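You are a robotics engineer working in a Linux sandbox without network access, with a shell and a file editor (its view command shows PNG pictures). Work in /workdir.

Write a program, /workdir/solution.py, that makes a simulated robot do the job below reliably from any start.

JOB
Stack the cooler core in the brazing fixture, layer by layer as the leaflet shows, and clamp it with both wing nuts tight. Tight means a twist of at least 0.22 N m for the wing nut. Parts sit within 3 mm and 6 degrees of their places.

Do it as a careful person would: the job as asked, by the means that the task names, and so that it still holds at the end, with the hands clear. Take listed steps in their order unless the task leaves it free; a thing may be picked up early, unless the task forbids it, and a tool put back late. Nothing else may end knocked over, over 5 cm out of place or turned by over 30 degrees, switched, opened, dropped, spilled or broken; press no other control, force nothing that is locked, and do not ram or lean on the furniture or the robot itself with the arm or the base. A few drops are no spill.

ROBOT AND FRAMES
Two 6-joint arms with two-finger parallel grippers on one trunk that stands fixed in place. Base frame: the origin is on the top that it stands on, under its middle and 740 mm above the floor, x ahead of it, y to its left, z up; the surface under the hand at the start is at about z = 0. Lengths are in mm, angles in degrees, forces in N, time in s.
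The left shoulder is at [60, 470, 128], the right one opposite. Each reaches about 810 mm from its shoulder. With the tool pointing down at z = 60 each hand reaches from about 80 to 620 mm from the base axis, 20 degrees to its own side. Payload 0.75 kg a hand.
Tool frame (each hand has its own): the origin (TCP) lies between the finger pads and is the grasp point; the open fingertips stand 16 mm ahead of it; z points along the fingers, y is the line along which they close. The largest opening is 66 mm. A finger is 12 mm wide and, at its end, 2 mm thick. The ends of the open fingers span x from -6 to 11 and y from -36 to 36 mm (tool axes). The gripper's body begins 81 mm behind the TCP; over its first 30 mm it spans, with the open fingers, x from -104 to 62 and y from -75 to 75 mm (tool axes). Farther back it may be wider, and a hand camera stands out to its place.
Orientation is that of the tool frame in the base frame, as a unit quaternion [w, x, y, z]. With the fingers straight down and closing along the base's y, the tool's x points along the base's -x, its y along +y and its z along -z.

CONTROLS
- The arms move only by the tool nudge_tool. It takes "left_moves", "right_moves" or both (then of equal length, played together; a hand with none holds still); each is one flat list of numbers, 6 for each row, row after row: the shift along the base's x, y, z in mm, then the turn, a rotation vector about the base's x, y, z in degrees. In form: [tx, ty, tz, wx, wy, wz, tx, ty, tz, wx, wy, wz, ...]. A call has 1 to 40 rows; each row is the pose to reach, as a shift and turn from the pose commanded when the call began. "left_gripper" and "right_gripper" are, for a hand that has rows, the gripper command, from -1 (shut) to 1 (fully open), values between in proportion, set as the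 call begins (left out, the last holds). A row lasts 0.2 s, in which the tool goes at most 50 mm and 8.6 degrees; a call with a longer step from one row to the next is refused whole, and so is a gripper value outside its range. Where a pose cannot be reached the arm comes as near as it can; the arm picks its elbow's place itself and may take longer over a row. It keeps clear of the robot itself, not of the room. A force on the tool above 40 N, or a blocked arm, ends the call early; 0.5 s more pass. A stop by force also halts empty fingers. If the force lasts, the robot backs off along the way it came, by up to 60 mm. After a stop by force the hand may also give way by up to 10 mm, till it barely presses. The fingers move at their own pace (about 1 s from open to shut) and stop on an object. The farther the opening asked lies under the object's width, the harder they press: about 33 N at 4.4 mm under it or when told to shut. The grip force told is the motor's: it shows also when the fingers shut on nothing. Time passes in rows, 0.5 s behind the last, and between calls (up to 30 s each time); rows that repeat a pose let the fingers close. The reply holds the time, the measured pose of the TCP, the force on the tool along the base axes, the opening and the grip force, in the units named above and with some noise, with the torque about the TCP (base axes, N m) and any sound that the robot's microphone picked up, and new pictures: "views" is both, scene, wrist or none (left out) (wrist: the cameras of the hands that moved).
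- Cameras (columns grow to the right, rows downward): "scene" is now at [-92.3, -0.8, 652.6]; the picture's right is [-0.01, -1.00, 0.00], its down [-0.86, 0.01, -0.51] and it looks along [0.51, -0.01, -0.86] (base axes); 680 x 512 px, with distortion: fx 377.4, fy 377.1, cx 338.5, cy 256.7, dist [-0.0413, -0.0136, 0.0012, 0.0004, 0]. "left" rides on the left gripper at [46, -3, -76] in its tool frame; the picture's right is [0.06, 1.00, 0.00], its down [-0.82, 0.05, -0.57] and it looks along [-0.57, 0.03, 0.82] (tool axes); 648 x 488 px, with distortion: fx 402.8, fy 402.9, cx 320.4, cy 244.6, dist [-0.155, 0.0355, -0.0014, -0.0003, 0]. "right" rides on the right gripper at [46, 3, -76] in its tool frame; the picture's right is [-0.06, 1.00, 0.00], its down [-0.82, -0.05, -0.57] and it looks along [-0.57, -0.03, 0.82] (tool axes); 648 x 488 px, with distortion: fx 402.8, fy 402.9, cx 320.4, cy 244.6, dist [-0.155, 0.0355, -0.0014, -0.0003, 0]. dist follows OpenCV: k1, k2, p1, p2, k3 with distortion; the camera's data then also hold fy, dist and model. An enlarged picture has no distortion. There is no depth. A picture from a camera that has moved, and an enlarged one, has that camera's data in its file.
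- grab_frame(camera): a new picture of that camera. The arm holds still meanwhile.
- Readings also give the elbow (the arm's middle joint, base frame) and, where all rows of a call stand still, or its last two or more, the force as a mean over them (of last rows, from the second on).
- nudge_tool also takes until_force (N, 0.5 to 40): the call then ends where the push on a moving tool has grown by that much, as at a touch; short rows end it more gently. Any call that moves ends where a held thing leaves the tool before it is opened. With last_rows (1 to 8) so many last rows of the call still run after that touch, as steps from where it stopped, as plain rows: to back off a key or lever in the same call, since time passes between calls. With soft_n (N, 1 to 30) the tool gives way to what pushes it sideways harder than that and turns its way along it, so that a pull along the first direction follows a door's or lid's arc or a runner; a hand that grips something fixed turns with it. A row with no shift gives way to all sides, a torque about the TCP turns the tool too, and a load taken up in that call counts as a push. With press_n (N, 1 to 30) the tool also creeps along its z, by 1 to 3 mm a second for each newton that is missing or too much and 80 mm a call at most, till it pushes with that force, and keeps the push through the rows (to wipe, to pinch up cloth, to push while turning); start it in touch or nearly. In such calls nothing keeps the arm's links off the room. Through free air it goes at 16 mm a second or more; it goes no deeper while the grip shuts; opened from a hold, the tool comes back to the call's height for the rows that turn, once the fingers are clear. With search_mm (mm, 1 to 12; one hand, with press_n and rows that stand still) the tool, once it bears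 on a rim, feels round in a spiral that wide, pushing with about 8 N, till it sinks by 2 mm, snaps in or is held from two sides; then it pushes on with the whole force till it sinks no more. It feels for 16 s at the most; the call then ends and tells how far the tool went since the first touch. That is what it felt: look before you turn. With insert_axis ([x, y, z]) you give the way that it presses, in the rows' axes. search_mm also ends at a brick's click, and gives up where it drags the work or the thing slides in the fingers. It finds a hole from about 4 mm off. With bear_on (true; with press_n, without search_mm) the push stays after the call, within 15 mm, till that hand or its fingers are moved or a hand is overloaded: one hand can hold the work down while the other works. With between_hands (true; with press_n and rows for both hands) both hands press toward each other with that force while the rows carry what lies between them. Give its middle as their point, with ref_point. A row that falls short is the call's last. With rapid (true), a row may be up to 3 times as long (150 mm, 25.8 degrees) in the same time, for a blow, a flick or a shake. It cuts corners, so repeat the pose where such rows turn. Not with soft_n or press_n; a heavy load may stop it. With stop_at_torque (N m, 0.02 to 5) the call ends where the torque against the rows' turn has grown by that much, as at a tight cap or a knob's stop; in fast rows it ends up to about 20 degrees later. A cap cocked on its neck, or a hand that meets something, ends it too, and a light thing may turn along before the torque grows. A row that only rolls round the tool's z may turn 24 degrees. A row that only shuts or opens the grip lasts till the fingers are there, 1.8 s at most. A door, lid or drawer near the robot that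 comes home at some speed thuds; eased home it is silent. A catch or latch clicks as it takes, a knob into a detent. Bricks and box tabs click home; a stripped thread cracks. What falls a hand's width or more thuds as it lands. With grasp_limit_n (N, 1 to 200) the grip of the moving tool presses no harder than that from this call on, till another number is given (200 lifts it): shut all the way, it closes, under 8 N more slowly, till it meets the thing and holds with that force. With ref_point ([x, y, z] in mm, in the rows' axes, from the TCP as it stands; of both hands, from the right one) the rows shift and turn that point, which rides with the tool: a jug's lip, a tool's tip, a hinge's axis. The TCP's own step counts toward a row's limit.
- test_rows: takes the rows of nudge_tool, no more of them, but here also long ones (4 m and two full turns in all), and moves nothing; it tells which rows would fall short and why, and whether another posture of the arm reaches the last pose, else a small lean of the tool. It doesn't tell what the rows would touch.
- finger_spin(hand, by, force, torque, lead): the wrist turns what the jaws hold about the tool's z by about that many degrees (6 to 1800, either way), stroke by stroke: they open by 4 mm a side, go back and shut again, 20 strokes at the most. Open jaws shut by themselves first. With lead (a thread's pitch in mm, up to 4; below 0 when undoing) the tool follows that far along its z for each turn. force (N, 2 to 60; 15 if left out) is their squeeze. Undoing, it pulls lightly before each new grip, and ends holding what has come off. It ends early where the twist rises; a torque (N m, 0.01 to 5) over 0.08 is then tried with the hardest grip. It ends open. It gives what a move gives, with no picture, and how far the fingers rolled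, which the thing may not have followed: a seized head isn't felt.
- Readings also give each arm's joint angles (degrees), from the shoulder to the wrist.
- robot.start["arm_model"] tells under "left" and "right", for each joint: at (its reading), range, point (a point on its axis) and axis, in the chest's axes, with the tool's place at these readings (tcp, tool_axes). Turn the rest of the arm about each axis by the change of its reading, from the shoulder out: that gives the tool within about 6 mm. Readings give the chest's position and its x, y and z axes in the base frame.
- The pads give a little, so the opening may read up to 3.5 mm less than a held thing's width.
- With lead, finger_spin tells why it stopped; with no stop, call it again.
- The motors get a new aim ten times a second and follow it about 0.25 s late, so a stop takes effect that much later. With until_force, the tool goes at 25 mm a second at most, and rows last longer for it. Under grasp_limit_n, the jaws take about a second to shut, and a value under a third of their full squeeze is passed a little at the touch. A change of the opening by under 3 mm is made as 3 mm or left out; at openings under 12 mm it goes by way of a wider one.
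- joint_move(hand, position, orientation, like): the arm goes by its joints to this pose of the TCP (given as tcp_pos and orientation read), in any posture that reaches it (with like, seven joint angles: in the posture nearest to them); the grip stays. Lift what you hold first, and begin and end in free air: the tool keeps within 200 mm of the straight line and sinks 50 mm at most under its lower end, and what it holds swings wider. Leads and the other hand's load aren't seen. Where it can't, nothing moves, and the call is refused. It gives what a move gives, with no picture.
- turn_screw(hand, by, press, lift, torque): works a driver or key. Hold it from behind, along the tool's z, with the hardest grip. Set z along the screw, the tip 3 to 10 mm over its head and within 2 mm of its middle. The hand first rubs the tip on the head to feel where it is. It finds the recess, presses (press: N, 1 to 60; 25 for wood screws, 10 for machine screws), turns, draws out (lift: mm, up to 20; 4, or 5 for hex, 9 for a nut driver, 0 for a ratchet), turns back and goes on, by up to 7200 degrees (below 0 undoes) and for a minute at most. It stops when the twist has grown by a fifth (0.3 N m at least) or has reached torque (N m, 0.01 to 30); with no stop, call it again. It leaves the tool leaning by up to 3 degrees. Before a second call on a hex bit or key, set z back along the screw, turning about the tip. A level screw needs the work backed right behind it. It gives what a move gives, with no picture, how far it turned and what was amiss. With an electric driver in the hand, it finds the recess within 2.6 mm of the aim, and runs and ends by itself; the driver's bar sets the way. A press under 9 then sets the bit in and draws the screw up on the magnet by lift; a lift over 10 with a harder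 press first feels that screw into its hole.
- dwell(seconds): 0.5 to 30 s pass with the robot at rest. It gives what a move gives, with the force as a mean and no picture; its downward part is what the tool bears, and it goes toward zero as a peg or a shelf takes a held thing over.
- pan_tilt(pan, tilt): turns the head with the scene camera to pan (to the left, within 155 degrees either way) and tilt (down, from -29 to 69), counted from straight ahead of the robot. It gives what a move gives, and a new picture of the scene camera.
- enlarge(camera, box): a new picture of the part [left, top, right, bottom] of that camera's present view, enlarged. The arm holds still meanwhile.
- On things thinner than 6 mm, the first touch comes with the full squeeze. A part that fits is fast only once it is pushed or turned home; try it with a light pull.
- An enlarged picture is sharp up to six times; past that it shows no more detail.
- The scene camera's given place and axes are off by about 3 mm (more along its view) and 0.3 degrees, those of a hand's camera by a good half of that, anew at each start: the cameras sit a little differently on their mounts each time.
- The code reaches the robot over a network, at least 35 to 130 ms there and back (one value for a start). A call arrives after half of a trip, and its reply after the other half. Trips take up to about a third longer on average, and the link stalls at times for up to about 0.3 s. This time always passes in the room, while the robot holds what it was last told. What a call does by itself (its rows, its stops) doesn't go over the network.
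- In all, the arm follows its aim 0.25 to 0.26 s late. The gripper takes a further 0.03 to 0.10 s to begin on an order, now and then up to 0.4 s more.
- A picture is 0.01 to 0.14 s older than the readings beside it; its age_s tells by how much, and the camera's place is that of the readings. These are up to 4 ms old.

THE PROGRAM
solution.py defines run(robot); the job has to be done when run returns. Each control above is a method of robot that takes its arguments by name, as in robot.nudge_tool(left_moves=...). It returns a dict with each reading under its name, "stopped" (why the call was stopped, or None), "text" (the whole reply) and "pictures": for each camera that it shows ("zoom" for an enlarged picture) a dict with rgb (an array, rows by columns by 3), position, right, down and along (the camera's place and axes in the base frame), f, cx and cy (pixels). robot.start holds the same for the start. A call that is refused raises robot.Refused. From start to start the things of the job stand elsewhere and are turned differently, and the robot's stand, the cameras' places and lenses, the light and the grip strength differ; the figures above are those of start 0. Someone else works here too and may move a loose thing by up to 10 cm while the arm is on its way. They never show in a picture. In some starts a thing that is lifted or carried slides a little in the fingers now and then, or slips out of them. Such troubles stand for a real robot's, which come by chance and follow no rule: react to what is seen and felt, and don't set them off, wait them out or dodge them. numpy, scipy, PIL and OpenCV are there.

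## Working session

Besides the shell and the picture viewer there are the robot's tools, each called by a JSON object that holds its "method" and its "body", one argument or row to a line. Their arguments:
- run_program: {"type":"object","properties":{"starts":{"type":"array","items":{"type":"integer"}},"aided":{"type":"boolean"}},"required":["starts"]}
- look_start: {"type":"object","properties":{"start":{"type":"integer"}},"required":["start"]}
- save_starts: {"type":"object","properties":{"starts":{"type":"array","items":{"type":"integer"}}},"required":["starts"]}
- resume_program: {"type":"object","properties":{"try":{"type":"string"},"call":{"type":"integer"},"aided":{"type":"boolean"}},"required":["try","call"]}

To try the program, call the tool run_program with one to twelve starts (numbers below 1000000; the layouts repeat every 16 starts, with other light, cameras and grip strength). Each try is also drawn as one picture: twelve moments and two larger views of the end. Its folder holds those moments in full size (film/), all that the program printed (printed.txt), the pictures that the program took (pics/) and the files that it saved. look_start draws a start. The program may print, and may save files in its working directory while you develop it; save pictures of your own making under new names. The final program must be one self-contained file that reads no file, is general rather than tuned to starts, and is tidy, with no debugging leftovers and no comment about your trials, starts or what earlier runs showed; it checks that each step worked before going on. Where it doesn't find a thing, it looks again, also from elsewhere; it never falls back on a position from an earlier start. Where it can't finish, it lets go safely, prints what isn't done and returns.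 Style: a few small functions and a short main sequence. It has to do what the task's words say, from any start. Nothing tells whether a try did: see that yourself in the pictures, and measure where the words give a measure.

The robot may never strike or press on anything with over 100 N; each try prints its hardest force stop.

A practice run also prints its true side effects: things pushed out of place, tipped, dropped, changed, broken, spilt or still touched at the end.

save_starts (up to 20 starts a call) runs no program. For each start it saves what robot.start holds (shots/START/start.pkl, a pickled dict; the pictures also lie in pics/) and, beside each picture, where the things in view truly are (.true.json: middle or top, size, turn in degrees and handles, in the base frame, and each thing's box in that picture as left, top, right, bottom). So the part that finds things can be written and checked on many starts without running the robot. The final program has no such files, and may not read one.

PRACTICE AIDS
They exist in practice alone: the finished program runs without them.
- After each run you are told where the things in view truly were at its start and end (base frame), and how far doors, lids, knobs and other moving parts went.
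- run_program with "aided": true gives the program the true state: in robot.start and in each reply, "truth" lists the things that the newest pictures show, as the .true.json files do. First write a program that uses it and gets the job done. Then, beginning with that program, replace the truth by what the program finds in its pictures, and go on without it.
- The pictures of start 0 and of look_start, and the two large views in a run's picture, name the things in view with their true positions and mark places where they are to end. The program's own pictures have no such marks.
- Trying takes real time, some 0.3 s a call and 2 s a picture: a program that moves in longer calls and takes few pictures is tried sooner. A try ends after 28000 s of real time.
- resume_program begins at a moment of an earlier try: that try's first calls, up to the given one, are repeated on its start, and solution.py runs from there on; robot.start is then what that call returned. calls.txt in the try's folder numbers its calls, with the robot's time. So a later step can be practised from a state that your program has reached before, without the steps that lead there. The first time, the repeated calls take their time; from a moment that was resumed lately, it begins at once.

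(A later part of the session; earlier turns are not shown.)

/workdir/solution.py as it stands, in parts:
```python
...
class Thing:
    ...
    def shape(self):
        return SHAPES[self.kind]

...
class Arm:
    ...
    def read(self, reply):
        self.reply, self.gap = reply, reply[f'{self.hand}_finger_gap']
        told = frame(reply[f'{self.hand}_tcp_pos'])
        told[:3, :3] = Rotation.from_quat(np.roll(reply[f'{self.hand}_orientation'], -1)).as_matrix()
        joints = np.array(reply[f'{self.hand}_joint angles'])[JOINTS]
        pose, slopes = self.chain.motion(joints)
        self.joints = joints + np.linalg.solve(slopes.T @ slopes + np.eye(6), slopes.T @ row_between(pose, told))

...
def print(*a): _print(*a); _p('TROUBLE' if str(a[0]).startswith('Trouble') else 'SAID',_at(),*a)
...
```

{"method": "run_program", "body": {
  "starts": [346,347,348,349,350,351,352,353,354,355,356,357]
}}

```text
start 346: the program ran to its end; ended at 2045 s after 973 calls; force stops 0; side effects: none; picture: runs/069_start346/film.png
truly, at the start (base frame, mm): thick side plate middle [391.0, -152.0, 15.0], turned -92.0 degrees; short bar middle [155.0, -358.0, 5.0], turned 15.0 degrees; short bar middle [399.0, -284.0, 5.0], turned -165.0 degrees; wide fin middle [316.0, 278.0, 5.0], turned -104.0 degrees; thin parting sheet middle [306.0, -149.0, 13.0], turned -92.0 degrees; long bar middle [541.0, 395.0, 5.0], turned -69.0 degrees; long bar middle [457.0, 334.0, 5.0], turned -99.0 degrees; narrow fin middle [400.0, 299.0, 5.0], turned -87.0 degrees; thin parting sheet middle [221.0, -145.0, 13.0], turned -92.0 degrees; short bar middle [122.0, 61.0, 5.0], turned -168.0 degrees; short bar middle [335.0, 51.0, 5.0], turned 172.0 degrees; wide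 fin middle [116.0, 239.0, 5.0], turned 90.0 degrees; thick side plate middle [136.0, -142.0, 15.0], turned -92.0 degrees; graphite block middle [468.0, 72.0, 5.0], turned -98.0 degrees; pressure bar middle [573.0, 118.0, 5.0], turned -107.0 degrees; wing nut middle [474.0, -243.0, 10.0], turned 26.0 degrees
truly, at the end (base frame, mm): thick side plate middle [260.0, 70.0, 52.0], turned 90.0 degrees; short bar middle [261.0, 145.0, 45.0], turned -90.0 degrees; wide fin middle [261.0, 69.0, 45.0], turned 90.0 degrees; thin parting sheet middle [260.0, 70.0, 39.0], turned 90.0 degrees; long bar middle [238.0, 69.0, 33.0], turned 90.0 degrees; thin parting sheet middle [259.0, 69.0, 28.0], turned 90.0 degrees; short bar middle [259.0, 145.0, 22.0], turned -90.0 degrees; wide fin middle [260.0, 69.0, 22.0], turned -90.0 degrees; thick side plate middle [260.0, 71.0, 14.0], turned 90.0 degrees; graphite block middle [259.0, 69.0, 60.0], turned 90.0 degrees; pressure bar middle [259.0, 70.0, 70.0], turned -90.0 degrees; wing nut middle [260.0, -15.0, 85.0], turned -162.0 degrees; wing nut middle [260.0, 155.0, 85.0], turned -178.0 degrees; short threaded boss middle [245.0, 540.0, 12.0], turned 0.0 degrees; star knob middle [320.0, 540.0, 14.0], turned 0.0 degrees; foot plate middle [245.0, 622.0, 8.0], turned -90.0 degrees
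The core is stacked and both wing nuts are tight.
calls 974 real 1984 s

start 347: the program ran to its end; ended at 2032 s after 1013 calls; force stops 0; side effects: none; picture: runs/069_start347/film.png
truly, at the start (base frame, mm): thick side plate middle [354.0, -220.0, 15.0], turned -86.0 degrees; short bar middle [359.0, -371.0, 5.0], turned 180.0 degrees; short bar middle [559.0, -326.0, 5.0], turned -86.0 degrees; wide fin middle [285.0, 252.0, 5.0], turned -87.0 degrees; thin parting sheet middle [269.0, -225.0, 13.0], turned -86.0 degrees; long bar middle [562.0, 333.0, 5.0], turned 157.0 degrees; long bar middle [538.0, 132.0, 5.0], turned 113.0 degrees; narrow fin middle [374.0, 231.0, 5.0], turned -94.0 degrees; thin parting sheet middle [184.0, -231.0, 13.0], turned -86.0 degrees; short bar middle [200.0, 191.0, 5.0], turned 147.0 degrees; short bar middle [300.0, -7.0, 5.0], turned 144.0 degrees; wide fin middle [56.0, 289.0, 5.0], turned 174.0 degrees; thick side plate middle [99.0, -237.0, 15.0], turned -86.0 degrees; graphite block middle [373.0, 20.0, 5.0], turned -90.0 degrees; pressure bar middle [444.0, 94.0, 5.0], turned -83.0 degrees; wing nut middle [193.0, -382.0, 10.0], turned 163.0 degrees
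truly, at the end (base frame, mm): thick side plate middle [209.0, 20.0, 14.0], turned 90.0 degrees; short bar middle [210.0, 95.0, 44.0], turned 90.0 degrees; wide fin middle [211.0, 19.0, 21.0], turned 90.0 degrees; thin parting sheet middle [209.0, 20.0, 27.0], turned 90.0 degrees; long bar middle [187.0, 21.0, 33.0], turned -90.0 degrees; narrow fin middle [211.0, 20.0, 33.0], turned 90.0 degrees; thin parting sheet middle [210.0, 20.0, 39.0], turned 90.0 degrees; short bar middle [209.0, 95.0, 21.0], turned 90.0 degrees; wide fin middle [211.0, 19.0, 44.0], turned 90.0 degrees; thick side plate middle [209.0, 20.0, 52.0], turned 90.0 degrees; graphite block middle [210.0, 20.0, 59.0], turned 90.0 degrees; pressure bar middle [210.0, 20.0, 69.0], turned 90.0 degrees; wing nut middle [210.0, 105.0, 84.0], turned -46.0 degrees; wing nut middle [210.0, -64.0, 84.0], turned 91.0 degrees; star knob middle [270.0, 490.0, 14.0], turned 0.0 degrees; short threaded boss middle [195.0, 490.0, 12.0], turned 0.0 degrees
Trouble: the short bar is not where it was.
The core is stacked and both wing nuts are tight.
calls 1014 real 2090 s

start 348: the program ran to its end; ended at 2035 s after 967 calls; force stops 0; side effects: none; picture: runs/069_start348/film.png
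truly, at the start (base frame, mm): thick side plate middle [491.0, -172.0, 15.0], turned -91.0 degrees; short bar middle [175.0, -158.0, 5.0], turned -7.0 degrees; short bar middle [126.0, 37.0, 5.0], turned 29.0 degrees; wide fin middle [318.0, 317.0, 5.0], turned 86.0 degrees; thin parting sheet middle [406.0, -170.0, 13.0], turned -91.0 degrees; long bar middle [509.0, 402.0, 5.0], turned 130.0 degrees; long bar middle [450.0, 218.0, 5.0], turned -85.0 degrees; narrow fin middle [397.0, 250.0, 5.0], turned -89.0 degrees; thin parting sheet middle [321.0, -168.0, 13.0], turned -91.0 degrees; short bar middle [570.0, 261.0, 5.0], turned -158.0 degrees; short bar middle [538.0, 133.0, 5.0], turned -120.0 degrees; wide fin middle [135.0, 275.0, 5.0], turned 80.0 degrees; thick side plate middle [236.0, -165.0, 15.0], turned -91.0 degrees; graphite block middle [463.0, 28.0, 5.0], turned 89.0 degrees; pressure bar middle [586.0, -17.0, 5.0], turned 102.0 degrees; wing nut middle [320.0, -303.0, 10.0], turned 37.0 degrees
truly, at the end (base frame, mm): thick side plate middle [260.0, 71.0, 52.0], turned 90.0 degrees; wide fin middle [260.0, 69.0, 45.0], turned -90.0 degrees; thin parting sheet middle [261.0, 71.0, 39.0], turned 90.0 degrees; long bar middle [237.0, 70.0, 33.0], turned -90.0 degrees; thin parting sheet middle [260.0, 70.0, 28.0], turned 90.0 degrees; short bar middle [261.0, 145.0, 22.0], turned 89.0 degrees; short bar middle [260.0, 145.0, 45.0], turned -90.0 degrees; wide fin middle [261.0, 69.0, 22.0], turned -90.0 degrees; thick side plate middle [260.0, 70.0, 14.0], turned 90.0 degrees; graphite block middle [260.0, 70.0, 60.0], turned -90.0 degrees; pressure bar middle [261.0, 70.0, 70.0], turned -90.0 degrees; wing nut middle [260.0, 155.0, 85.0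], turned -175.0 degrees; wing nut middle [260.0, -14.0, 85.0], turned 9.0 degrees; short threaded boss middle [245.0, 540.0, 12.0], turned 0.0 degrees; star knob middle [320.0, 540.0, 14.0], turned 0.0 degrees; foot plate middle [245.0, 622.0, 8.0], turned -90.0 degrees
The core is stacked and both wing nuts are tight.
calls 968 real 1963 s

start 349: the program ran to its end; ended at 2131 s after 1133 calls; force stops 0; side effects: none; picture: runs/069_start349/film.png
truly, at the start (base frame, mm): thick side plate middle [491.0, -207.0, 15.0], turned -84.0 degrees; short bar middle [556.0, -165.0, 5.0], turned -180.0 degrees; short bar middle [47.0, -151.0, 5.0], turned 20.0 degrees; wide fin middle [351.0, 287.0, 5.0], turned -80.0 degrees; thin parting sheet middle [406.0, -217.0, 13.0], turned -84.0 degrees; long bar middle [501.0, -38.0, 5.0], turned 42.0 degrees; long bar middle [163.0, 214.0, 5.0], turned 0.0 degrees; narrow fin middle [458.0, 313.0, 5.0], turned 89.0 degrees; thin parting sheet middle [322.0, -226.0, 13.0], turned -84.0 degrees; short bar middle [183.0, 115.0, 5.0], turned 9.0 degrees; short bar middle [220.0, 261.0, 5.0], turned 103.0 degrees; wide fin middle [150.0, 351.0, 5.0], turned 4.0 degrees; thick side plate middle [237.0, -236.0, 15.0], turned -84.0 degrees; graphite block middle [375.0, -15.0, 5.0], turned -85.0 degrees; pressure bar middle [434.0, 174.0, 5.0], turned 177.0 degrees; wing nut middle [374.0, -386.0, 10.0], turned -146.0 degrees
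truly, at the end (base frame, mm): thick side plate middle [261.0, 70.0, 14.0], turned 90.0 degrees; short bar middle [261.0, 145.0, 44.0], turned -90.0 degrees; wide fin middle [261.0, 69.0, 21.0], turned 90.0 degrees; thin parting sheet middle [260.0, 70.0, 27.0], turned 89.0 degrees; long bar middle [239.0, 71.0, 33.0], turned 89.0 degrees; long bar middle [283.0, 69.0, 33.0], turned -90.0 degrees; thin parting sheet middle [261.0, 70.0, 39.0], turned 90.0 degrees; short bar middle [261.0, 145.0, 22.0], turned -91.0 degrees; wide fin middle [261.0, 69.0, 44.0], turned -90.0 degrees; thick side plate middle [260.0, 69.0, 52.0], turned 90.0 degrees; graphite block middle [260.0, 71.0, 59.0], turned 90.0 degrees; pressure bar middle [260.0, 69.0, 69.0], turned -90.0 degrees; wing nut middle [260.0, 155.0, 84.0], turned -88.0 degrees; wing nut middle [260.0, -15.0, 84.0], turned 90.0 degrees; short threaded boss middle [245.0, 540.0, 12.0], turned 0.0 degrees; star knob middle [320.0, 540.0, 14.0], turned 0.0 degrees
Trouble: the wide fin slipped out of the left hand.
The core is stacked and both wing nuts are tight.
calls 1134 real 2244 s

start 350: the program ran to its end; ended at 1934 s after 924 calls; force stops 0; side effects: none; picture: runs/069_start350/film.png
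truly, at the start (base frame, mm): thick side plate middle [396.0, -228.0, 15.0], turned -93.0 degrees; short bar middle [328.0, -391.0, 5.0], turned -34.0 degrees; short bar middle [483.0, -202.0, 5.0], turned 57.0 degrees; wide fin middle [332.0, 305.0, 5.0], turned -90.0 degrees; thin parting sheet middle [311.0, -223.0, 13.0], turned -93.0 degrees; long bar middle [573.0, 386.0, 5.0], turned -137.0 degrees; long bar middle [547.0, 96.0, 5.0], turned 101.0 degrees; narrow fin middle [415.0, 333.0, 5.0], turned -78.0 degrees; thin parting sheet middle [226.0, -219.0, 13.0], turned -93.0 degrees; short bar middle [352.0, 175.0, 5.0], turned -111.0 degrees; short bar middle [431.0, 143.0, 5.0], turned -81.0 degrees; wide fin middle [197.0, 330.0, 5.0], turned -2.0 degrees; thick side plate middle [141.0, -214.0, 15.0], turned -93.0 degrees; graphite block middle [388.0, 31.0, 5.0], turned 89.0 degrees; pressure bar middle [494.0, 82.0, 5.0], turned -88.0 degrees; wing nut middle [467.0, -306.0, 10.0], turned -64.0 degrees
truly, at the end (base frame, mm): thick side plate middle [260.0, 70.0, 52.0], turned 90.0 degrees; short bar middle [261.0, 145.0, 45.0], turned -90.0 degrees; wide fin middle [261.0, 69.0, 45.0], turned 90.0 degrees; thin parting sheet middle [260.0, 70.0, 39.0], turned 90.0 degrees; long bar middle [237.0, 70.0, 33.0], turned -90.0 degrees; thin parting sheet middle [260.0, 71.0, 28.0], turned 90.0 degrees; short bar middle [261.0, 144.0, 22.0], turned -90.0 degrees; wide fin middle [261.0, 69.0, 22.0], turned -90.0 degrees; thick side plate middle [260.0, 69.0, 14.0], turned 90.0 degrees; graphite block middle [260.0, 70.0, 60.0], turned -90.0 degrees; pressure bar middle [260.0, 70.0, 70.0], turned -90.0 degrees; wing nut middle [260.0, -15.0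, 85.0], turned -167.0 degrees; wing nut middle [260.0, 155.0, 85.0], turned 13.0 degrees; short threaded boss middle [245.0, 540.0, 12.0], turned 0.0 degrees; star knob middle [320.0, 540.0, 14.0], turned 0.0 degrees; foot plate middle [245.0, 622.0, 8.0], turned -90.0 degrees
The core is stacked and both wing nuts are tight.
calls 925 real 1950 s

start 351: the program ran to its end; ended at 1992 s after 952 calls; force stops 0; side effects: none; picture: runs/069_start351/film.png
truly, at the start (base frame, mm): thick side plate middle [519.0, -190.0, 15.0], turned -94.0 degrees; short bar middle [361.0, -51.0, 5.0], turned 115.0 degrees; short bar middle [281.0, -290.0, 5.0], turned 108.0 degrees; wide fin middle [315.0, 344.0, 5.0], turned -82.0 degrees; thin parting sheet middle [434.0, -184.0, 13.0], turned -94.0 degrees; long bar middle [571.0, 311.0, 5.0], turned -79.0 degrees; long bar middle [505.0, 340.0, 5.0], turned 83.0 degrees; narrow fin middle [415.0, 262.0, 5.0], turned -88.0 degrees; thin parting sheet middle [349.0, -179.0, 13.0], turned -94.0 degrees; short bar middle [502.0, -13.0, 5.0], turned -110.0 degrees; short bar middle [429.0, -60.0, 5.0], turned 58.0 degrees; wide fin middle [128.0, 288.0, 5.0], turned 70.0 degrees; thick side plate middle [264.0, -173.0, 15.0], turned -94.0 degrees; graphite block middle [423.0, 62.0, 5.0], turned -91.0 degrees; pressure bar middle [587.0, 100.0, 5.0], turned -96.0 degrees; wing nut middle [479.0, -307.0, 10.0], turned 94.0 degrees
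truly, at the end (base frame, mm): thick side plate middle [260.0, 71.0, 52.0], turned 90.0 degrees; short bar middle [260.0, 145.0, 22.0], turned 90.0 degrees; wide fin middle [260.0, 70.0, 45.0], turned 90.0 degrees; thin parting sheet middle [260.0, 71.0, 39.0], turned 90.0 degrees; long bar middle [237.0, 71.0, 33.0], turned 90.0 degrees; short bar middle [261.0, 145.0, 45.0], turned -90.0 degrees; wide fin middle [259.0, 69.0, 22.0], turned -90.0 degrees; thick side plate middle [260.0, 71.0, 14.0], turned 90.0 degrees; graphite block middle [260.0, 70.0, 60.0], turned 90.0 degrees; pressure bar middle [261.0, 70.0, 70.0], turned -90.0 degrees; wing nut middle [260.0, 155.0, 85.0], turned -167.0 degrees; wing nut middle [260.0, -15.0, 85.0], turned 71.0 degrees; short threaded boss middle [245.0, 540.0, 12.0], turned 0.0 degrees; star knob middle [320.0, 540.0, 14.0], turned 0.0 degrees; foot plate middle [245.0, 622.0, 8.0], turned -90.0 degrees; tank lid middle [330.0, 630.0, 6.0], turned -90.0 degrees
The core is stacked and both wing nuts are tight.
calls 953 real 1980 s

start 352: the program ran to its end; ended at 2180 s after 1057 calls; force stops 0; side effects: none; picture: runs/069_start352/film.png
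truly, at the start (base frame, mm): thick side plate middle [502.0, -165.0, 15.0], turned -90.0 degrees; short bar middle [570.0, -140.0, 5.0], turned 46.0 degrees; short bar middle [128.0, -176.0, 5.0], turned -37.0 degrees; wide fin middle [321.0, 310.0, 5.0], turned -93.0 degrees; thin parting sheet middle [417.0, -165.0, 13.0], turned -90.0 degrees; long bar middle [513.0, 241.0, 5.0], turned -87.0 degrees; long bar middle [474.0, 468.0, 5.0], turned 2.0 degrees; narrow fin middle [423.0, 344.0, 5.0], turned -109.0 degrees; thin parting sheet middle [332.0, -165.0, 13.0], turned -90.0 degrees; short bar middle [260.0, 240.0, 5.0], turned 16.0 degrees; short bar middle [414.0, 182.0, 5.0], turned -53.0 degrees; wide fin middle [119.0, 282.0, 5.0], turned -96.0 degrees; thick side plate middle [247.0, -165.0, 15.0], turned -90.0 degrees; graphite block middle [404.0, 48.0, 5.0], turned -90.0 degrees; pressure bar middle [499.0, 44.0, 5.0], turned -80.0 degrees; wing nut middle [387.0, -440.0, 10.0], turned 47.0 degrees
truly, at the end (base frame, mm): thick side plate middle [260.0, 71.0, 52.0], turned 90.0 degrees; short bar middle [261.0, 145.0, 45.0], turned 90.0 degrees; wide fin middle [261.0, 69.0, 22.0], turned -90.0 degrees; thin parting sheet middle [260.0, 70.0, 39.0], turned 90.0 degrees; long bar middle [283.0, 71.0, 33.0], turned 90.0 degrees; long bar middle [238.0, 69.0, 33.0], turned 90.0 degrees; narrow fin middle [261.0, 69.0, 33.0], turned 90.0 degrees; thin parting sheet middle [260.0, 71.0, 28.0], turned 90.0 degrees; short bar middle [260.0, 145.0, 22.0], turned 89.0 degrees; wide fin middle [261.0, 69.0, 45.0], turned -90.0 degrees; thick side plate middle [260.0, 69.0, 14.0], turned 90.0 degrees; graphite block middle [260.0, 71.0, 60.0], turned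 90.0 degrees; pressure bar middle [260.0, 71.0, 70.0], turned 90.0 degrees; wing nut middle [260.0, 155.0, 85.0], turned -114.0 degrees; wing nut middle [260.0, -15.0, 85.0], turned 20.0 degrees; short threaded boss middle [245.0, 540.0, 12.0], turned 0.0 degrees
Trouble: the thick plate slipped out of the right hand.
Trouble: the wide fin is not where it was.
Trouble: the long bar slipped out of the left hand.
The core is stacked and both wing nuts are tight.
calls 1058 real 2120 s

start 353: the program ran to its end; ended at 1944 s after 916 calls; force stops 0; side effects: none; picture: runs/069_start353/film.png
truly, at the start (base frame, mm): thick side plate middle [452.0, -215.0, 15.0], turned -90.0 degrees; short bar middle [378.0, -417.0, 5.0], turned 61.0 degrees; short bar middle [297.0, -396.0, 5.0], turned -128.0 degrees; wide fin middle [288.0, 302.0, 5.0], turned -83.0 degrees; thin parting sheet middle [367.0, -215.0, 13.0], turned -90.0 degrees; long bar middle [519.0, 333.0, 5.0], turned -152.0 degrees; long bar middle [438.0, 163.0, 5.0], turned -90.0 degrees; narrow fin middle [378.0, 288.0, 5.0], turned -94.0 degrees; thin parting sheet middle [282.0, -215.0, 13.0], turned -90.0 degrees; short bar middle [477.0, -94.0, 5.0], turned 65.0 degrees; short bar middle [400.0, -62.0, 5.0], turned 101.0 degrees; wide fin middle [145.0, 271.0, 5.0], turned -171.0 degrees; thick side plate middle [197.0, -215.0, 15.0], turned -90.0 degrees; graphite block middle [359.0, 52.0, 5.0], turned -80.0 degrees; pressure bar middle [505.0, 88.0, 5.0], turned 110.0 degrees; wing nut middle [431.0, -340.0, 10.0], turned 50.0 degrees
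truly, at the end (base frame, mm): thick side plate middle [210.0, 20.0, 52.0], turned 90.0 degrees; short bar middle [211.0, 95.0, 45.0], turned -90.0 degrees; wide fin middle [211.0, 18.0, 22.0], turned -90.0 degrees; thin parting sheet middle [210.0, 20.0, 28.0], turned 90.0 degrees; long bar middle [188.0, 20.0, 33.0], turned 90.0 degrees; long bar middle [233.0, 20.0, 33.0], turned 90.0 degrees; narrow fin middle [210.0, 19.0, 33.0], turned 89.0 degrees; thin parting sheet middle [210.0, 20.0, 39.0], turned 89.0 degrees; short bar middle [211.0, 93.0, 22.0], turned 90.0 degrees; wide fin middle [211.0, 19.0, 45.0], turned 90.0 degrees; thick side plate middle [210.0, 19.0, 14.0], turned 90.0 degrees; graphite block middle [210.0, 20.0, 60.0], turned 90.0 degrees; pressure bar middle [210.0, 20.0, 70.0], turned -90.0 degrees; wing nut middle [210.0, -65.0, 85.0], turned -101.0 degrees; wing nut middle [210.0, 104.0, 85.0], turned 40.0 degrees; star knob middle [270.0, 490.0, 14.0], turned 0.0 degrees
Trouble: the wide fin is not where it was.
The core is stacked and both wing nuts are tight.
calls 917 real 1933 s

start 354: the program ran to its end; ended at 1940 s after 967 calls; force stops 0; side effects: none; picture: runs/069_start354/film.png
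truly, at the start (base frame, mm): thick side plate middle [504.0, -233.0, 15.0], turned -85.0 degrees; short bar middle [78.0, -349.0, 5.0], turned -14.0 degrees; short bar middle [286.0, -401.0, 5.0], turned 139.0 degrees; wide fin middle [323.0, 276.0, 5.0], turned 95.0 degrees; thin parting sheet middle [420.0, -241.0, 13.0], turned -85.0 degrees; long bar middle [592.0, 223.0, 5.0], turned -108.0 degrees; long bar middle [181.0, 284.0, 5.0], turned -125.0 degrees; narrow fin middle [440.0, 222.0, 5.0], turned -87.0 degrees; thin parting sheet middle [335.0, -249.0, 13.0], turned -85.0 degrees; short bar middle [339.0, 13.0, 5.0], turned 19.0 degrees; short bar middle [555.0, 58.0, 5.0], turned 111.0 degrees; wide fin middle [93.0, 117.0, 5.0], turned 9.0 degrees; thick side plate middle [250.0, -256.0, 15.0], turned -85.0 degrees; graphite block middle [436.0, -19.0, 5.0], turned -62.0 degrees; pressure bar middle [111.0, -77.0, 5.0], turned 91.0 degrees; wing nut middle [454.0, -361.0, 10.0], turned -150.0 degrees
truly, at the end (base frame, mm): thick side plate middle [260.0, -30.0, 52.0], turned 90.0 degrees; short bar middle [260.0, 43.0, 22.0], turned 90.0 degrees; wide fin middle [261.0, -31.0, 22.0], turned -90.0 degrees; thin parting sheet middle [261.0, -31.0, 39.0], turned 90.0 degrees; long bar middle [238.0, -32.0, 33.0], turned -90.0 degrees; thin parting sheet middle [260.0, -30.0, 28.0], turned 90.0 degrees; short bar middle [261.0, 45.0, 45.0], turned 90.0 degrees; wide fin middle [261.0, -32.0, 45.0], turned -90.0 degrees; thick side plate middle [260.0, -31.0, 14.0], turned 90.0 degrees; graphite block middle [260.0, -31.0, 60.0], turned -90.0 degrees; pressure bar middle [260.0, -31.0, 70.0], turned -90.0 degrees; wing nut middle [260.0, 54.0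, 85.0], turned -163.0 degrees; wing nut middle [260.0, -115.0, 85.0], turned 12.0 degrees; foot plate middle [245.0, 522.0, 8.0], turned -90.0 degrees; short threaded boss middle [245.0, 440.0, 12.0], turned 0.0 degrees; star knob middle [320.0, 440.0, 14.0], turned 0.0 degrees
Trouble: the right arm does not reach [259.  39. 114.].
The core is stacked and both wing nuts are tight.
calls 968 real 2019 s

start 355: the program ran to its end; ended at 2163 s after 1031 calls; force stops 0; side effects: none; picture: runs/069_start355/film.png
truly, at the start (base frame, mm): thick side plate middle [535.0, -147.0, 15.0], turned -82.0 degrees; short bar middle [478.0, -330.0, 5.0], turned -129.0 degrees; short bar middle [281.0, -352.0, 5.0], turned -155.0 degrees; wide fin middle [423.0, 132.0, 5.0], turned -98.0 degrees; thin parting sheet middle [451.0, -159.0, 13.0], turned -82.0 degrees; long bar middle [493.0, 300.0, 5.0], turned 95.0 degrees; long bar middle [460.0, 305.0, 5.0], turned -90.0 degrees; narrow fin middle [352.0, 362.0, 5.0], turned 35.0 degrees; thin parting sheet middle [367.0, -172.0, 13.0], turned -82.0 degrees; short bar middle [183.0, -302.0, 5.0], turned -87.0 degrees; short bar middle [381.0, -21.0, 5.0], turned -84.0 degrees; wide fin middle [106.0, 304.0, 5.0], turned 134.0 degrees; thick side plate middle [283.0, -185.0, 15.0], turned -82.0 degrees; graphite block middle [555.0, 159.0, 5.0], turned 88.0 degrees; pressure bar middle [496.0, 70.0, 5.0], turned -90.0 degrees; wing nut middle [361.0, -308.0, 10.0], turned -4.0 degrees
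truly, at the end (base frame, mm): thick side plate middle [259.0, 70.0, 52.0], turned -90.0 degrees; short bar middle [261.0, 146.0, 45.0], turned 90.0 degrees; wide fin middle [260.0, 69.0, 45.0], turned 90.0 degrees; thin parting sheet middle [259.0, 69.0, 39.0], turned 90.0 degrees; long bar middle [239.0, 70.0, 33.0], turned -90.0 degrees; thin parting sheet middle [259.0, 69.0, 28.0], turned 90.0 degrees; short bar middle [260.0, 146.0, 22.0], turned 90.0 degrees; wide fin middle [260.0, 69.0, 22.0], turned 90.0 degrees; thick side plate middle [259.0, 69.0, 14.0], turned 90.0 degrees; graphite block middle [260.0, 69.0, 60.0], turned -90.0 degrees; pressure bar middle [260.0, 70.0, 70.0], turned -90.0 degrees; wing nut middle [260.0, 155.0, 85.0], turned -169.0 degrees; wing nut middle [260.0, -15.0, 85.0], turned 49.0 degrees; short threaded boss middle [245.0, 540.0, 12.0], turned 0.0 degrees; star knob middle [320.0, 540.0, 14.0], turned 0.0 degrees; foot plate middle [245.0, 622.0, 8.0], turned -90.0 degrees
Trouble: the graphite block is not where it was.
The core is stacked and both wing nuts are tight.
calls 1032 real 2141 s

start 356: the program ran to its end; ended at 1959 s after 938 calls; force stops 0; side effects: none; picture: runs/069_start356/film.png
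truly, at the start (base frame, mm): thick side plate middle [395.0, -172.0, 15.0], turned -94.0 degrees; short bar middle [371.0, -355.0, 5.0], turned -47.0 degrees; short bar middle [320.0, -293.0, 5.0], turned -81.0 degrees; wide fin middle [224.0, 379.0, 5.0], turned -101.0 degrees; thin parting sheet middle [311.0, -165.0, 13.0], turned -94.0 degrees; long bar middle [607.0, 332.0, 5.0], turned -151.0 degrees; long bar middle [410.0, 204.0, 5.0], turned -2.0 degrees; narrow fin middle [406.0, 346.0, 5.0], turned 91.0 degrees; thin parting sheet middle [226.0, -159.0, 13.0], turned -94.0 degrees; short bar middle [477.0, 335.0, 5.0], turned 47.0 degrees; short bar middle [119.0, -6.0, 5.0], turned -58.0 degrees; wide fin middle [152.0, 233.0, 5.0], turned -177.0 degrees; thick side plate middle [141.0, -152.0, 15.0], turned -94.0 degrees; graphite block middle [390.0, 79.0, 5.0], turned -111.0 degrees; pressure bar middle [490.0, 39.0, 5.0], turned -87.0 degrees; wing nut middle [460.0, -324.0, 10.0], turned -68.0 degrees
truly, at the end (base frame, mm): thick side plate middle [260.0, 70.0, 52.0], turned 90.0 degrees; short bar middle [260.0, 146.0, 45.0], turned 90.0 degrees; wide fin middle [261.0, 69.0, 22.0], turned 90.0 degrees; thin parting sheet middle [260.0, 70.0, 39.0], turned 90.0 degrees; long bar middle [239.0, 71.0, 33.0], turned -90.0 degrees; thin parting sheet middle [260.0, 70.0, 28.0], turned 90.0 degrees; short bar middle [260.0, 146.0, 22.0], turned 90.0 degrees; wide fin middle [261.0, 69.0, 45.0], turned 90.0 degrees; thick side plate middle [260.0, 69.0, 14.0], turned 90.0 degrees; graphite block middle [260.0, 70.0, 60.0], turned 90.0 degrees; pressure bar middle [260.0, 70.0, 70.0], turned 90.0 degrees; wing nut middle [260.0, -15.0, 85.0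], turned -159.0 degrees; wing nut middle [260.0, 155.0, 85.0], turned 16.0 degrees; short threaded boss middle [245.0, 540.0, 12.0], turned 0.0 degrees; star knob middle [320.0, 540.0, 14.0], turned 0.0 degrees; foot plate middle [245.0, 622.0, 8.0], turned -90.0 degrees
The core is stacked and both wing nuts are tight.
calls 939 real 1886 s

start 357: the program ran to its end; ended at 1992 s after 1002 calls; force stops 0; side effects: none; picture: runs/069_start357/film.png
truly, at the start (base frame, mm): thick side plate middle [564.0, -285.0, 15.0], turned -95.0 degrees; short bar middle [321.0, -383.0, 5.0], turned 76.0 degrees; short bar middle [79.0, -344.0, 5.0], turned -161.0 degrees; wide fin middle [311.0, 142.0, 5.0], turned -170.0 degrees; thin parting sheet middle [479.0, -278.0, 13.0], turned -95.0 degrees; long bar middle [572.0, 230.0, 5.0], turned -116.0 degrees; long bar middle [455.0, 229.0, 5.0], turned -106.0 degrees; narrow fin middle [380.0, 284.0, 5.0], turned -78.0 degrees; thin parting sheet middle [395.0, -270.0, 13.0], turned -95.0 degrees; short bar middle [106.0, 118.0, 5.0], turned 52.0 degrees; short bar middle [156.0, -85.0, 5.0], turned 54.0 degrees; wide fin middle [133.0, 301.0, 5.0], turned 18.0 degrees; thick side plate middle [310.0, -263.0, 15.0], turned -95.0 degrees; graphite block middle [389.0, -29.0, 5.0], turned -85.0 degrees; pressure bar middle [507.0, -60.0, 5.0], turned -97.0 degrees; wing nut middle [224.0, -350.0, 10.0], turned -117.0 degrees
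truly, at the end (base frame, mm): thick side plate middle [259.0, -31.0, 52.0], turned -90.0 degrees; short bar middle [259.0, 45.0, 45.0], turned 90.0 degrees; wide fin middle [260.0, -32.0, 22.0], turned 90.0 degrees; thin parting sheet middle [260.0, -30.0, 39.0], turned 89.0 degrees; long bar middle [238.0, -31.0, 33.0], turned 89.0 degrees; thin parting sheet middle [259.0, -30.0, 28.0], turned 90.0 degrees; short bar middle [260.0, 44.0, 22.0], turned -90.0 degrees; wide fin middle [260.0, -30.0, 45.0], turned 90.0 degrees; thick side plate middle [260.0, -30.0, 14.0], turned 90.0 degrees; graphite block middle [260.0, -30.0, 60.0], turned 90.0 degrees; pressure bar middle [259.0, -31.0, 70.0], turned -90.0 degrees; wing nut middle [260.0, 54.0, 85.0], turned -170.0 degrees; wing nut middle [259.0, -115.0, 85.0], turned -114.0 degrees; foot plate middle [245.0, 522.0, 8.0], turned -90.0 degrees; short threaded boss middle [245.0, 440.0, 12.0], turned 0.0 degrees; star knob middle [320.0, 440.0, 14.0], turned 0.0 degrees
Trouble: the short bar is not where it was.
The core is stacked and both wing nuts are tight.
calls 1003 real 1975 s
```

```bash
cd /workdir; python3 - <<'E'
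import glob,cv2,numpy as np,os
rows=[]
for s in range(346,358):
    key=lambda f:int(os.path.basename(f).split('_')[0])
    z=sorted(glob.glob(f'runs/069_start{s}/pics/*_zoom.png'),key=key)
    im=cv2.imread(z[-2])
    im=cv2.resize(im,(660,int(660*im.shape[0]/im.shape[1])),interpolation=cv2.INTER_AREA)
    h=im.shape[0]; im=im[max(0,h//2-150):h//2+150]; im=cv2.copyMakeBorder(im,0,300-im.shape[0],0,0,0)
    im=np.clip(255*(im/255.)**0.7,0,255).astype(np.uint8)
    cv2.putText(im,str(s),(4,20),0,.7,(0,0,255),2); rows.append(im)
cv2.imwrite('v.png',np.vstack([np.hstack(rows[i:i+3]) for i in range(0,12,3)]))
E
cd dev; python3 build.py final; cmp ../solution.py solution_068.py && echo same; python3 - <<'E'
import ast,re
src=open('/workdir/solution.py').read(); t=ast.parse(src)
names=set()
for n in ast.walk(t):
    if isinstance(n,(ast.FunctionDef,ast.ClassDef)): names.add(n.name)
for n in t.body:
    if isinstance(n,ast.Assign):
        for m in ast.walk(n.targets[0]):
            if isinstance(m,ast.Name): names.add(m.id)
    if isinstance(n,(ast.Import,ast.ImportFrom)):
        for a in n.names: names.add(a.asname or a.name)
print('unused:',[n for n in names if len(re.findall(r'\b'+re.escape(n)+r'\b',src))<2])
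print([w for w in ('truth','debug','imwrite','pickle','trial','start 0','earlier run') if w in src])
E
cat ../src/40_survey.py
```

```text
2049 lines
same
unused: ['ROLL']
[]

# ---------------------------------------------------------------- the table as the head camera sees it

MAP_CORNER, MAP_SIZE, MAP_HEIGHT = np.array([-80, -600]), (800, 1240), 5.0
WANTED = {'fixture': 1, 'graphite block': 1, 'thick plate': 2, 'thin sheet': 2, 'wide fin': 2, 'pressure bar': 1,
          'narrow fin': 1, 'long bar': 2, 'short bar': 4, 'wing nut': 2}
SMALL = {'short bar', 'wing nut'}
ROBOT = [(0, 0, [(25, 50), (700, 30)]), *[(60, y, [(10, 108), (75, 70), (250, 58)]) for y in (-470, 470)]]


def cells(points):
    """Indices into a map, which has one cell to the square mm."""
    indices = np.clip(points[..., :2] - MAP_CORNER + 0.5, 0, np.subtract(MAP_SIZE, 1)).astype(int)
    return indices[..., 0], indices[..., 1]


def paint(image, points, value, corner=MAP_CORNER):
    hull = cv2.convexHull(((points[:, 1::-1] - corner[::-1]) * 16).round().astype(np.int32))
    cv2.fillConvexPoly(image, hull, value, cv2.LINE_8, 4)


def relief(bodies):
    """A map of how high some bodies stand."""
    heights = np.zeros(MAP_SIZE, np.float32)
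    for body in sorted(bodies, key=lambda body: body[:, 2].max()):
        paint(heights, body, body[:, 2].max())
    return heights


class TopView:
    """A camera's pictures laid flat on the table, with where they differ from its bare top."""

    def __init__(self, views):
        self.views, self.eye = views, views[0].pose[:3, 3]
        layers = np.array([self.laid_flat(view) for view in views])
        best = np.take_along_axis(layers, layers[..., 3:].argmax(0)[None], 0)[0]
        seen, self.light = best[..., 3] > 0, best[..., :3].mean(2)
        tint = cv2.GaussianBlur(best[..., :3] / (3 * self.light[..., None] + 3), (0, 0), 0.7)
        bare = np.median(tint[seen], axis=0)
        for _ in range(2):
            plain = seen & (np.abs(tint - bare).sum(2) < 0.05)
            bare = self.smooth(tint * plain[..., None]) / self.smooth(plain)[..., None]
        self.filled = np.where(seen, np.clip((np.abs(tint - bare).sum(2) - 0.035) / 0.04, 0, 1), 1).astype(np.float32)
        self.redder = (tint - bare) @ (1, 0, -1)
        self.light /= self.smooth(self.light * plain) / self.smooth(plain)
        wide = cv2.distanceTransform((self.filled > 0.3).astype(np.uint8), cv2.DIST_L2, 5) > 66
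        bulky = cv2.distanceTransform(1 - wide.astype(np.uint8), cv2.DIST_L2, 5) < 70
        self.filled[bulky] *= 0.4
        self.unknown = self.filled.copy()

    @staticmethod
    def laid_flat(view):
        """A view's colours at each place of the map, and how far inside the picture the place lies."""
        places = np.dstack([*np.indices(MAP_SIZE), np.zeros(MAP_SIZE)]) + (*MAP_CORNER, MAP_HEIGHT)
        pixels = view.pixels(apply(inverse(view.pose), places))
        return np.dstack([view.colours(pixels), np.float32(view.margin(pixels) * view.sees(pixels))])

    @staticmethod
    def smooth(image):
        small = cv2.resize(image.astype(np.float32), None, fx=0.05, fy=0.05, interpolation=cv2.INTER_AREA)
        return cv2.resize(cv2.GaussianBlur(small, (0, 0), 3), MAP_SIZE[::-1]) + 1e-6

    def silhouette(self, kind, pose):
        """A thing's image in the map: the window that it lies in, and the masks of all of it and of its top."""
        def image(points):
            rays = apply(pose, points) - self.eye
            return self.eye + rays * (MAP_HEIGHT - self.eye[2]) / rays[:, 2:]
        points = image(SHAPES[kind].points)
        low, high = np.array(cells(points.min(0) - 10)), np.array(cells(points.max(0) + 10)) + 1
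        whole, top = np.zeros((2, *(high - low)), np.uint8)
        for body in SHAPES[kind].bodies:
            paint(whole, image(body), 1, MAP_CORNER + low)
            paint(top, image(body[body[:, 2] > 0.4 * body[:, 2].max()]), 1, MAP_CORNER + low)
        return np.s_[low[0]:high[0], low[1]:high[1]], whole, top

    def likeness(self, kind, pose, filled=None):
        """Near 1 where a thing of that kind fills its image and has bare table round it."""
        window, whole, top = self.silhouette(kind, pose)
        filled = (self.unknown if filled is None else filled)[window]
        inside = min(cv2.mean(filled, part)[0] for part in (top, top & grown(1 - top, 4)))
        return inside - cv2.mean(filled, grown(whole, 6) - grown(whole, 1))[0]

    def merit(self, kind, pose):
        """The likeness, less fines for a wrong tone: all is greyer than the table, graphite darker, plates lighter."""
        window, _, top = self.silhouette(kind, pose)
        lighter, redder = np.median(self.light[window][top > 0]) - 0.95, np.median(self.redder[window][top > 0])
        wrong = lighter if kind == 'graphite block' else -lighter if kind in ON_RACK else 0
        return self.likeness(kind, pose) - np.clip(wrong, 0, 0.3) - np.clip(10 * redder, 0, 0.5)

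    def explain(self, thing):
        window, whole, _ = self.silhouette(thing.kind, thing.pose)
        self.unknown[window][grown(whole, 3) > 0] = 0

    def proposals(self, kind):
        """The places (x, y, yaw) where a box of that kind's size fits best."""
        length, width = np.array(SIZES[kind][:2]) // 4 * 2 + 1
        small = cv2.resize(self.unknown, None, fx=0.5, fy=0.5, interpolation=cv2.INTER_AREA)
        found, rise = [], (RACK_TOP * (kind in ON_RACK) + SIZES[kind][2] / 2 - MAP_HEIGHT) / self.eye[2]
        for yaw in range(0, 180, 5):
            turn = cv2.getRotationMatrix2D(np.divide(small.shape[::-1], 2), -yaw, 1)
            turn[:, 2] += 370 - np.divide(small.shape[::-1], 2)
            turned = cv2.warpAffine(small, turn, (740, 740), borderValue=1)
            box, near, far = (cv2.boxFilter(turned, -1, (int(width + rim), int(length + rim)), normalize=False)
                              for rim in (0, 2, 10))
            merit = box / (length * width) - (far - near) / (8 * (length + width + 12))
            for i, j in np.argwhere((merit > 0.3) & (merit == cv2.dilate(merit, np.ones((9, 9))))):
                place = 2 * (cv2.invertAffineTransform(turn) @ (j, i, 1))[::-1] + MAP_CORNER + 0.5
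                found.append((merit[i, j], *(place + (self.eye[:2] - place) * rise), yaw))
        best = []
        for _, x, y, yaw in sorted(found, reverse=True):
            if len(best) < 20 and all(np.hypot(x - other[0], y - other[1]) > 25 for other in best):
                corners = apply(flat(x, y, 0, yaw), block(*SIZES[kind]))[:, :2] - MAP_CORNER
                if np.minimum(corners, MAP_SIZE - corners).min() > 20:
                    best.append((x, y, yaw))
        return best

    def settle(self, kind, place):
        """The pose near a place at which a thing of that kind fits its image best."""
        def pose(x):
            return flat(x[0], x[1], RACK_TOP * (kind in ON_RACK), x[2])

        def unlike(x):
            return -self.likeness(kind, pose(x), self.filled)
        if kind == 'wing nut':
            place = min((np.add(place, (*shift, turn)) for shift in product((-6, 0, 6), repeat=2)
                         for turn in range(0, 180, 20)), key=unlike)
        simplex = np.vstack([np.zeros(3), np.diag([4, 4, 300 / max(SIZES[kind])])]) + place
        options = {'initial_simplex': simplex, 'xatol': 0.3, 'fatol': 0.01}
        return pose(minimize(unlike, place, method='Nelder-Mead', options=options).x)

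    def tallest_unknown(self):
        """For each place, how tall something unexplained may stand there and still fit the picture."""
        there = cv2.morphologyEx((self.unknown > 0.3).astype(np.uint8), cv2.MORPH_OPEN, np.ones((7, 7)))
        solid, heights = there, there * np.float32(15)
        for height in range(15, 200, 10):
            scale = (self.eye[2] - MAP_HEIGHT) / (self.eye[2] - height)
            stretch = np.c_[np.eye(2) * scale, (self.eye[:2] - MAP_CORNER)[::-1] * (1 - scale)]
            solid = solid & cv2.warpAffine(there, stretch, MAP_SIZE[::-1], borderValue=1,
                                           flags=cv2.INTER_NEAREST | cv2.WARP_INVERSE_MAP)
            heights += solid * np.float32(10)
        heights[:45 - MAP_CORNER[0]] = 0
        for x, y, rings in ROBOT:
            paint(heights, circle(x, y, 0, rings[0][1] + 15), 0)
        return heights


def missing(things):
    """The kinds of which there are too few, each as often as it lacks."""
    return [kind for kind, count in WANTED.items() for _ in range(count - sum(t.kind == kind for t in things))]


def take_stock(top, things):
    """Adds those things to a list that it lacks and that show in a top view, the big ones first."""
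    for thing in things:
        top.explain(thing)
    for group in (SIZES.keys() - SMALL, SMALL, SMALL):
        found = [Thing(kind, top.settle(kind, place))
                 for kind in sorted(group & set(missing(things))) for place in top.proposals(kind)]
        edges = {thing: sharpen(top.views, thing) for thing in found if top.merit(thing.kind, thing.pose) > 0.45}
        while merits := {thing: merit for thing in edges if thing.kind in missing(things)
                         and (merit := top.merit(thing.kind, thing.pose) + edges[thing]) > 1.36}:
            things.append(max(merits, key=merits.get))
            top.explain(things[-1])
    return things


def head_shots(views, things, poses):
    """The views that show one of the things, each with its scene; poses(x) gives the map's and the things'."""
    def scene(view):
        def items(x):
            world, places = poses(x)
            back = inverse(view.pose) @ world
            return [(thing.shape, back @ place, 1) for thing, place in zip(things, places)]
        return items
    middles = np.array([thing.pose[:3, 3] for thing in things])
    return [(view, scene(view)) for view in views
            if view.margin(view.pixels(apply(inverse(view.pose), middles))).max() > -40]


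def sharpen(views, thing):
    """Shifts and turns a thing on its support till its edges fit; gives the share of them that was found."""
    def pose(x):
        return thing.pose @ flat(x[0], x[1], 0, x[2])
    shots = head_shots(views, [thing], lambda x: (np.eye(4), [pose(x)]))
    if not shots:
        return 0
    fit = Fit(shots, spread(2, 2, 3), reaches=(3, 2, 2))
    thing.pose = pose(fit.x)
    return fit.quality()


class Head:
    """The scene camera. It keeps one aim, so that all its pictures share one error."""

    TILES = [(left, top, left + 240, top + 181) for top in (108, 282) for left in (10, 220, 430)]

    def __init__(self, robot):
        self.robot, self.correction = robot, np.eye(4)
        self.whole = View(robot.pan_tilt(pan=0, tilt=58)['pictures']['scene'])

    def enlarged(self, box):
        view = View(self.robot.enlarge(camera='scene', box=[int(edge) for edge in box])['pictures']['zoom'])
        view.pose = self.correction @ view.pose
        return view

    def picture(self):
        view = View(self.robot.grab_frame(camera='scene')['pictures']['scene'])
        view.pose = self.correction @ view.pose
        return view

    def tiles(self):
        return [self.enlarged(box) for box in self.TILES]

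    def close_up(self, points):
        pixels = self.whole.pixels(apply(inverse(self.correction @ self.whole.pose), points))
        half = self.whole.size * max((np.ptp(pixels, axis=0) / self.whole.size).max() + 0.02, 1 / 6) / 2
        middle = np.clip((pixels.min(0) + pixels.max(0)) / 2, half, self.whole.size - half)
        return self.enlarged([*(middle - half), *(middle + half)])

    def level(self, views, things):
        """Corrects the camera's height and lean, and the views', so that the big things have their known sizes."""
        things = [thing for thing in things if 'fin' not in thing.kind and thing.size[0] > 100]
        eye = views[0].pose[:3, 3]

        def poses(x):
            error = frame(eye) @ frame((0, 0, x[0]), (x[1], x[2], 0)) @ frame(-eye)
            places = []
            for thing, (dx, dy, dz, turn) in zip(things, x[3:].reshape(-1, 4)):
                seen, ray = apply(error, thing.pose[:3, 3]), error[:3, :3] @ (thing.pose[:3, 3] - eye)
                middle = seen + ray * (thing.pose[2, 3] + dz - seen[2]) / ray[2]
                places.append(flat(*(middle + (dx, dy, 0)), yaw_of(thing.pose) + turn))
            return inverse(error), places
        prior = spread(6, 0.4, 0.4, *[(2, 2, 3 if thing.kind in ON_RACK else 0.1, 2) for thing in things])
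        self.correction = inverse(poses(Fit(head_shots(views, things, poses), prior).x)[0])
        for view in views:
            view.pose = self.correction @ view.pose
```

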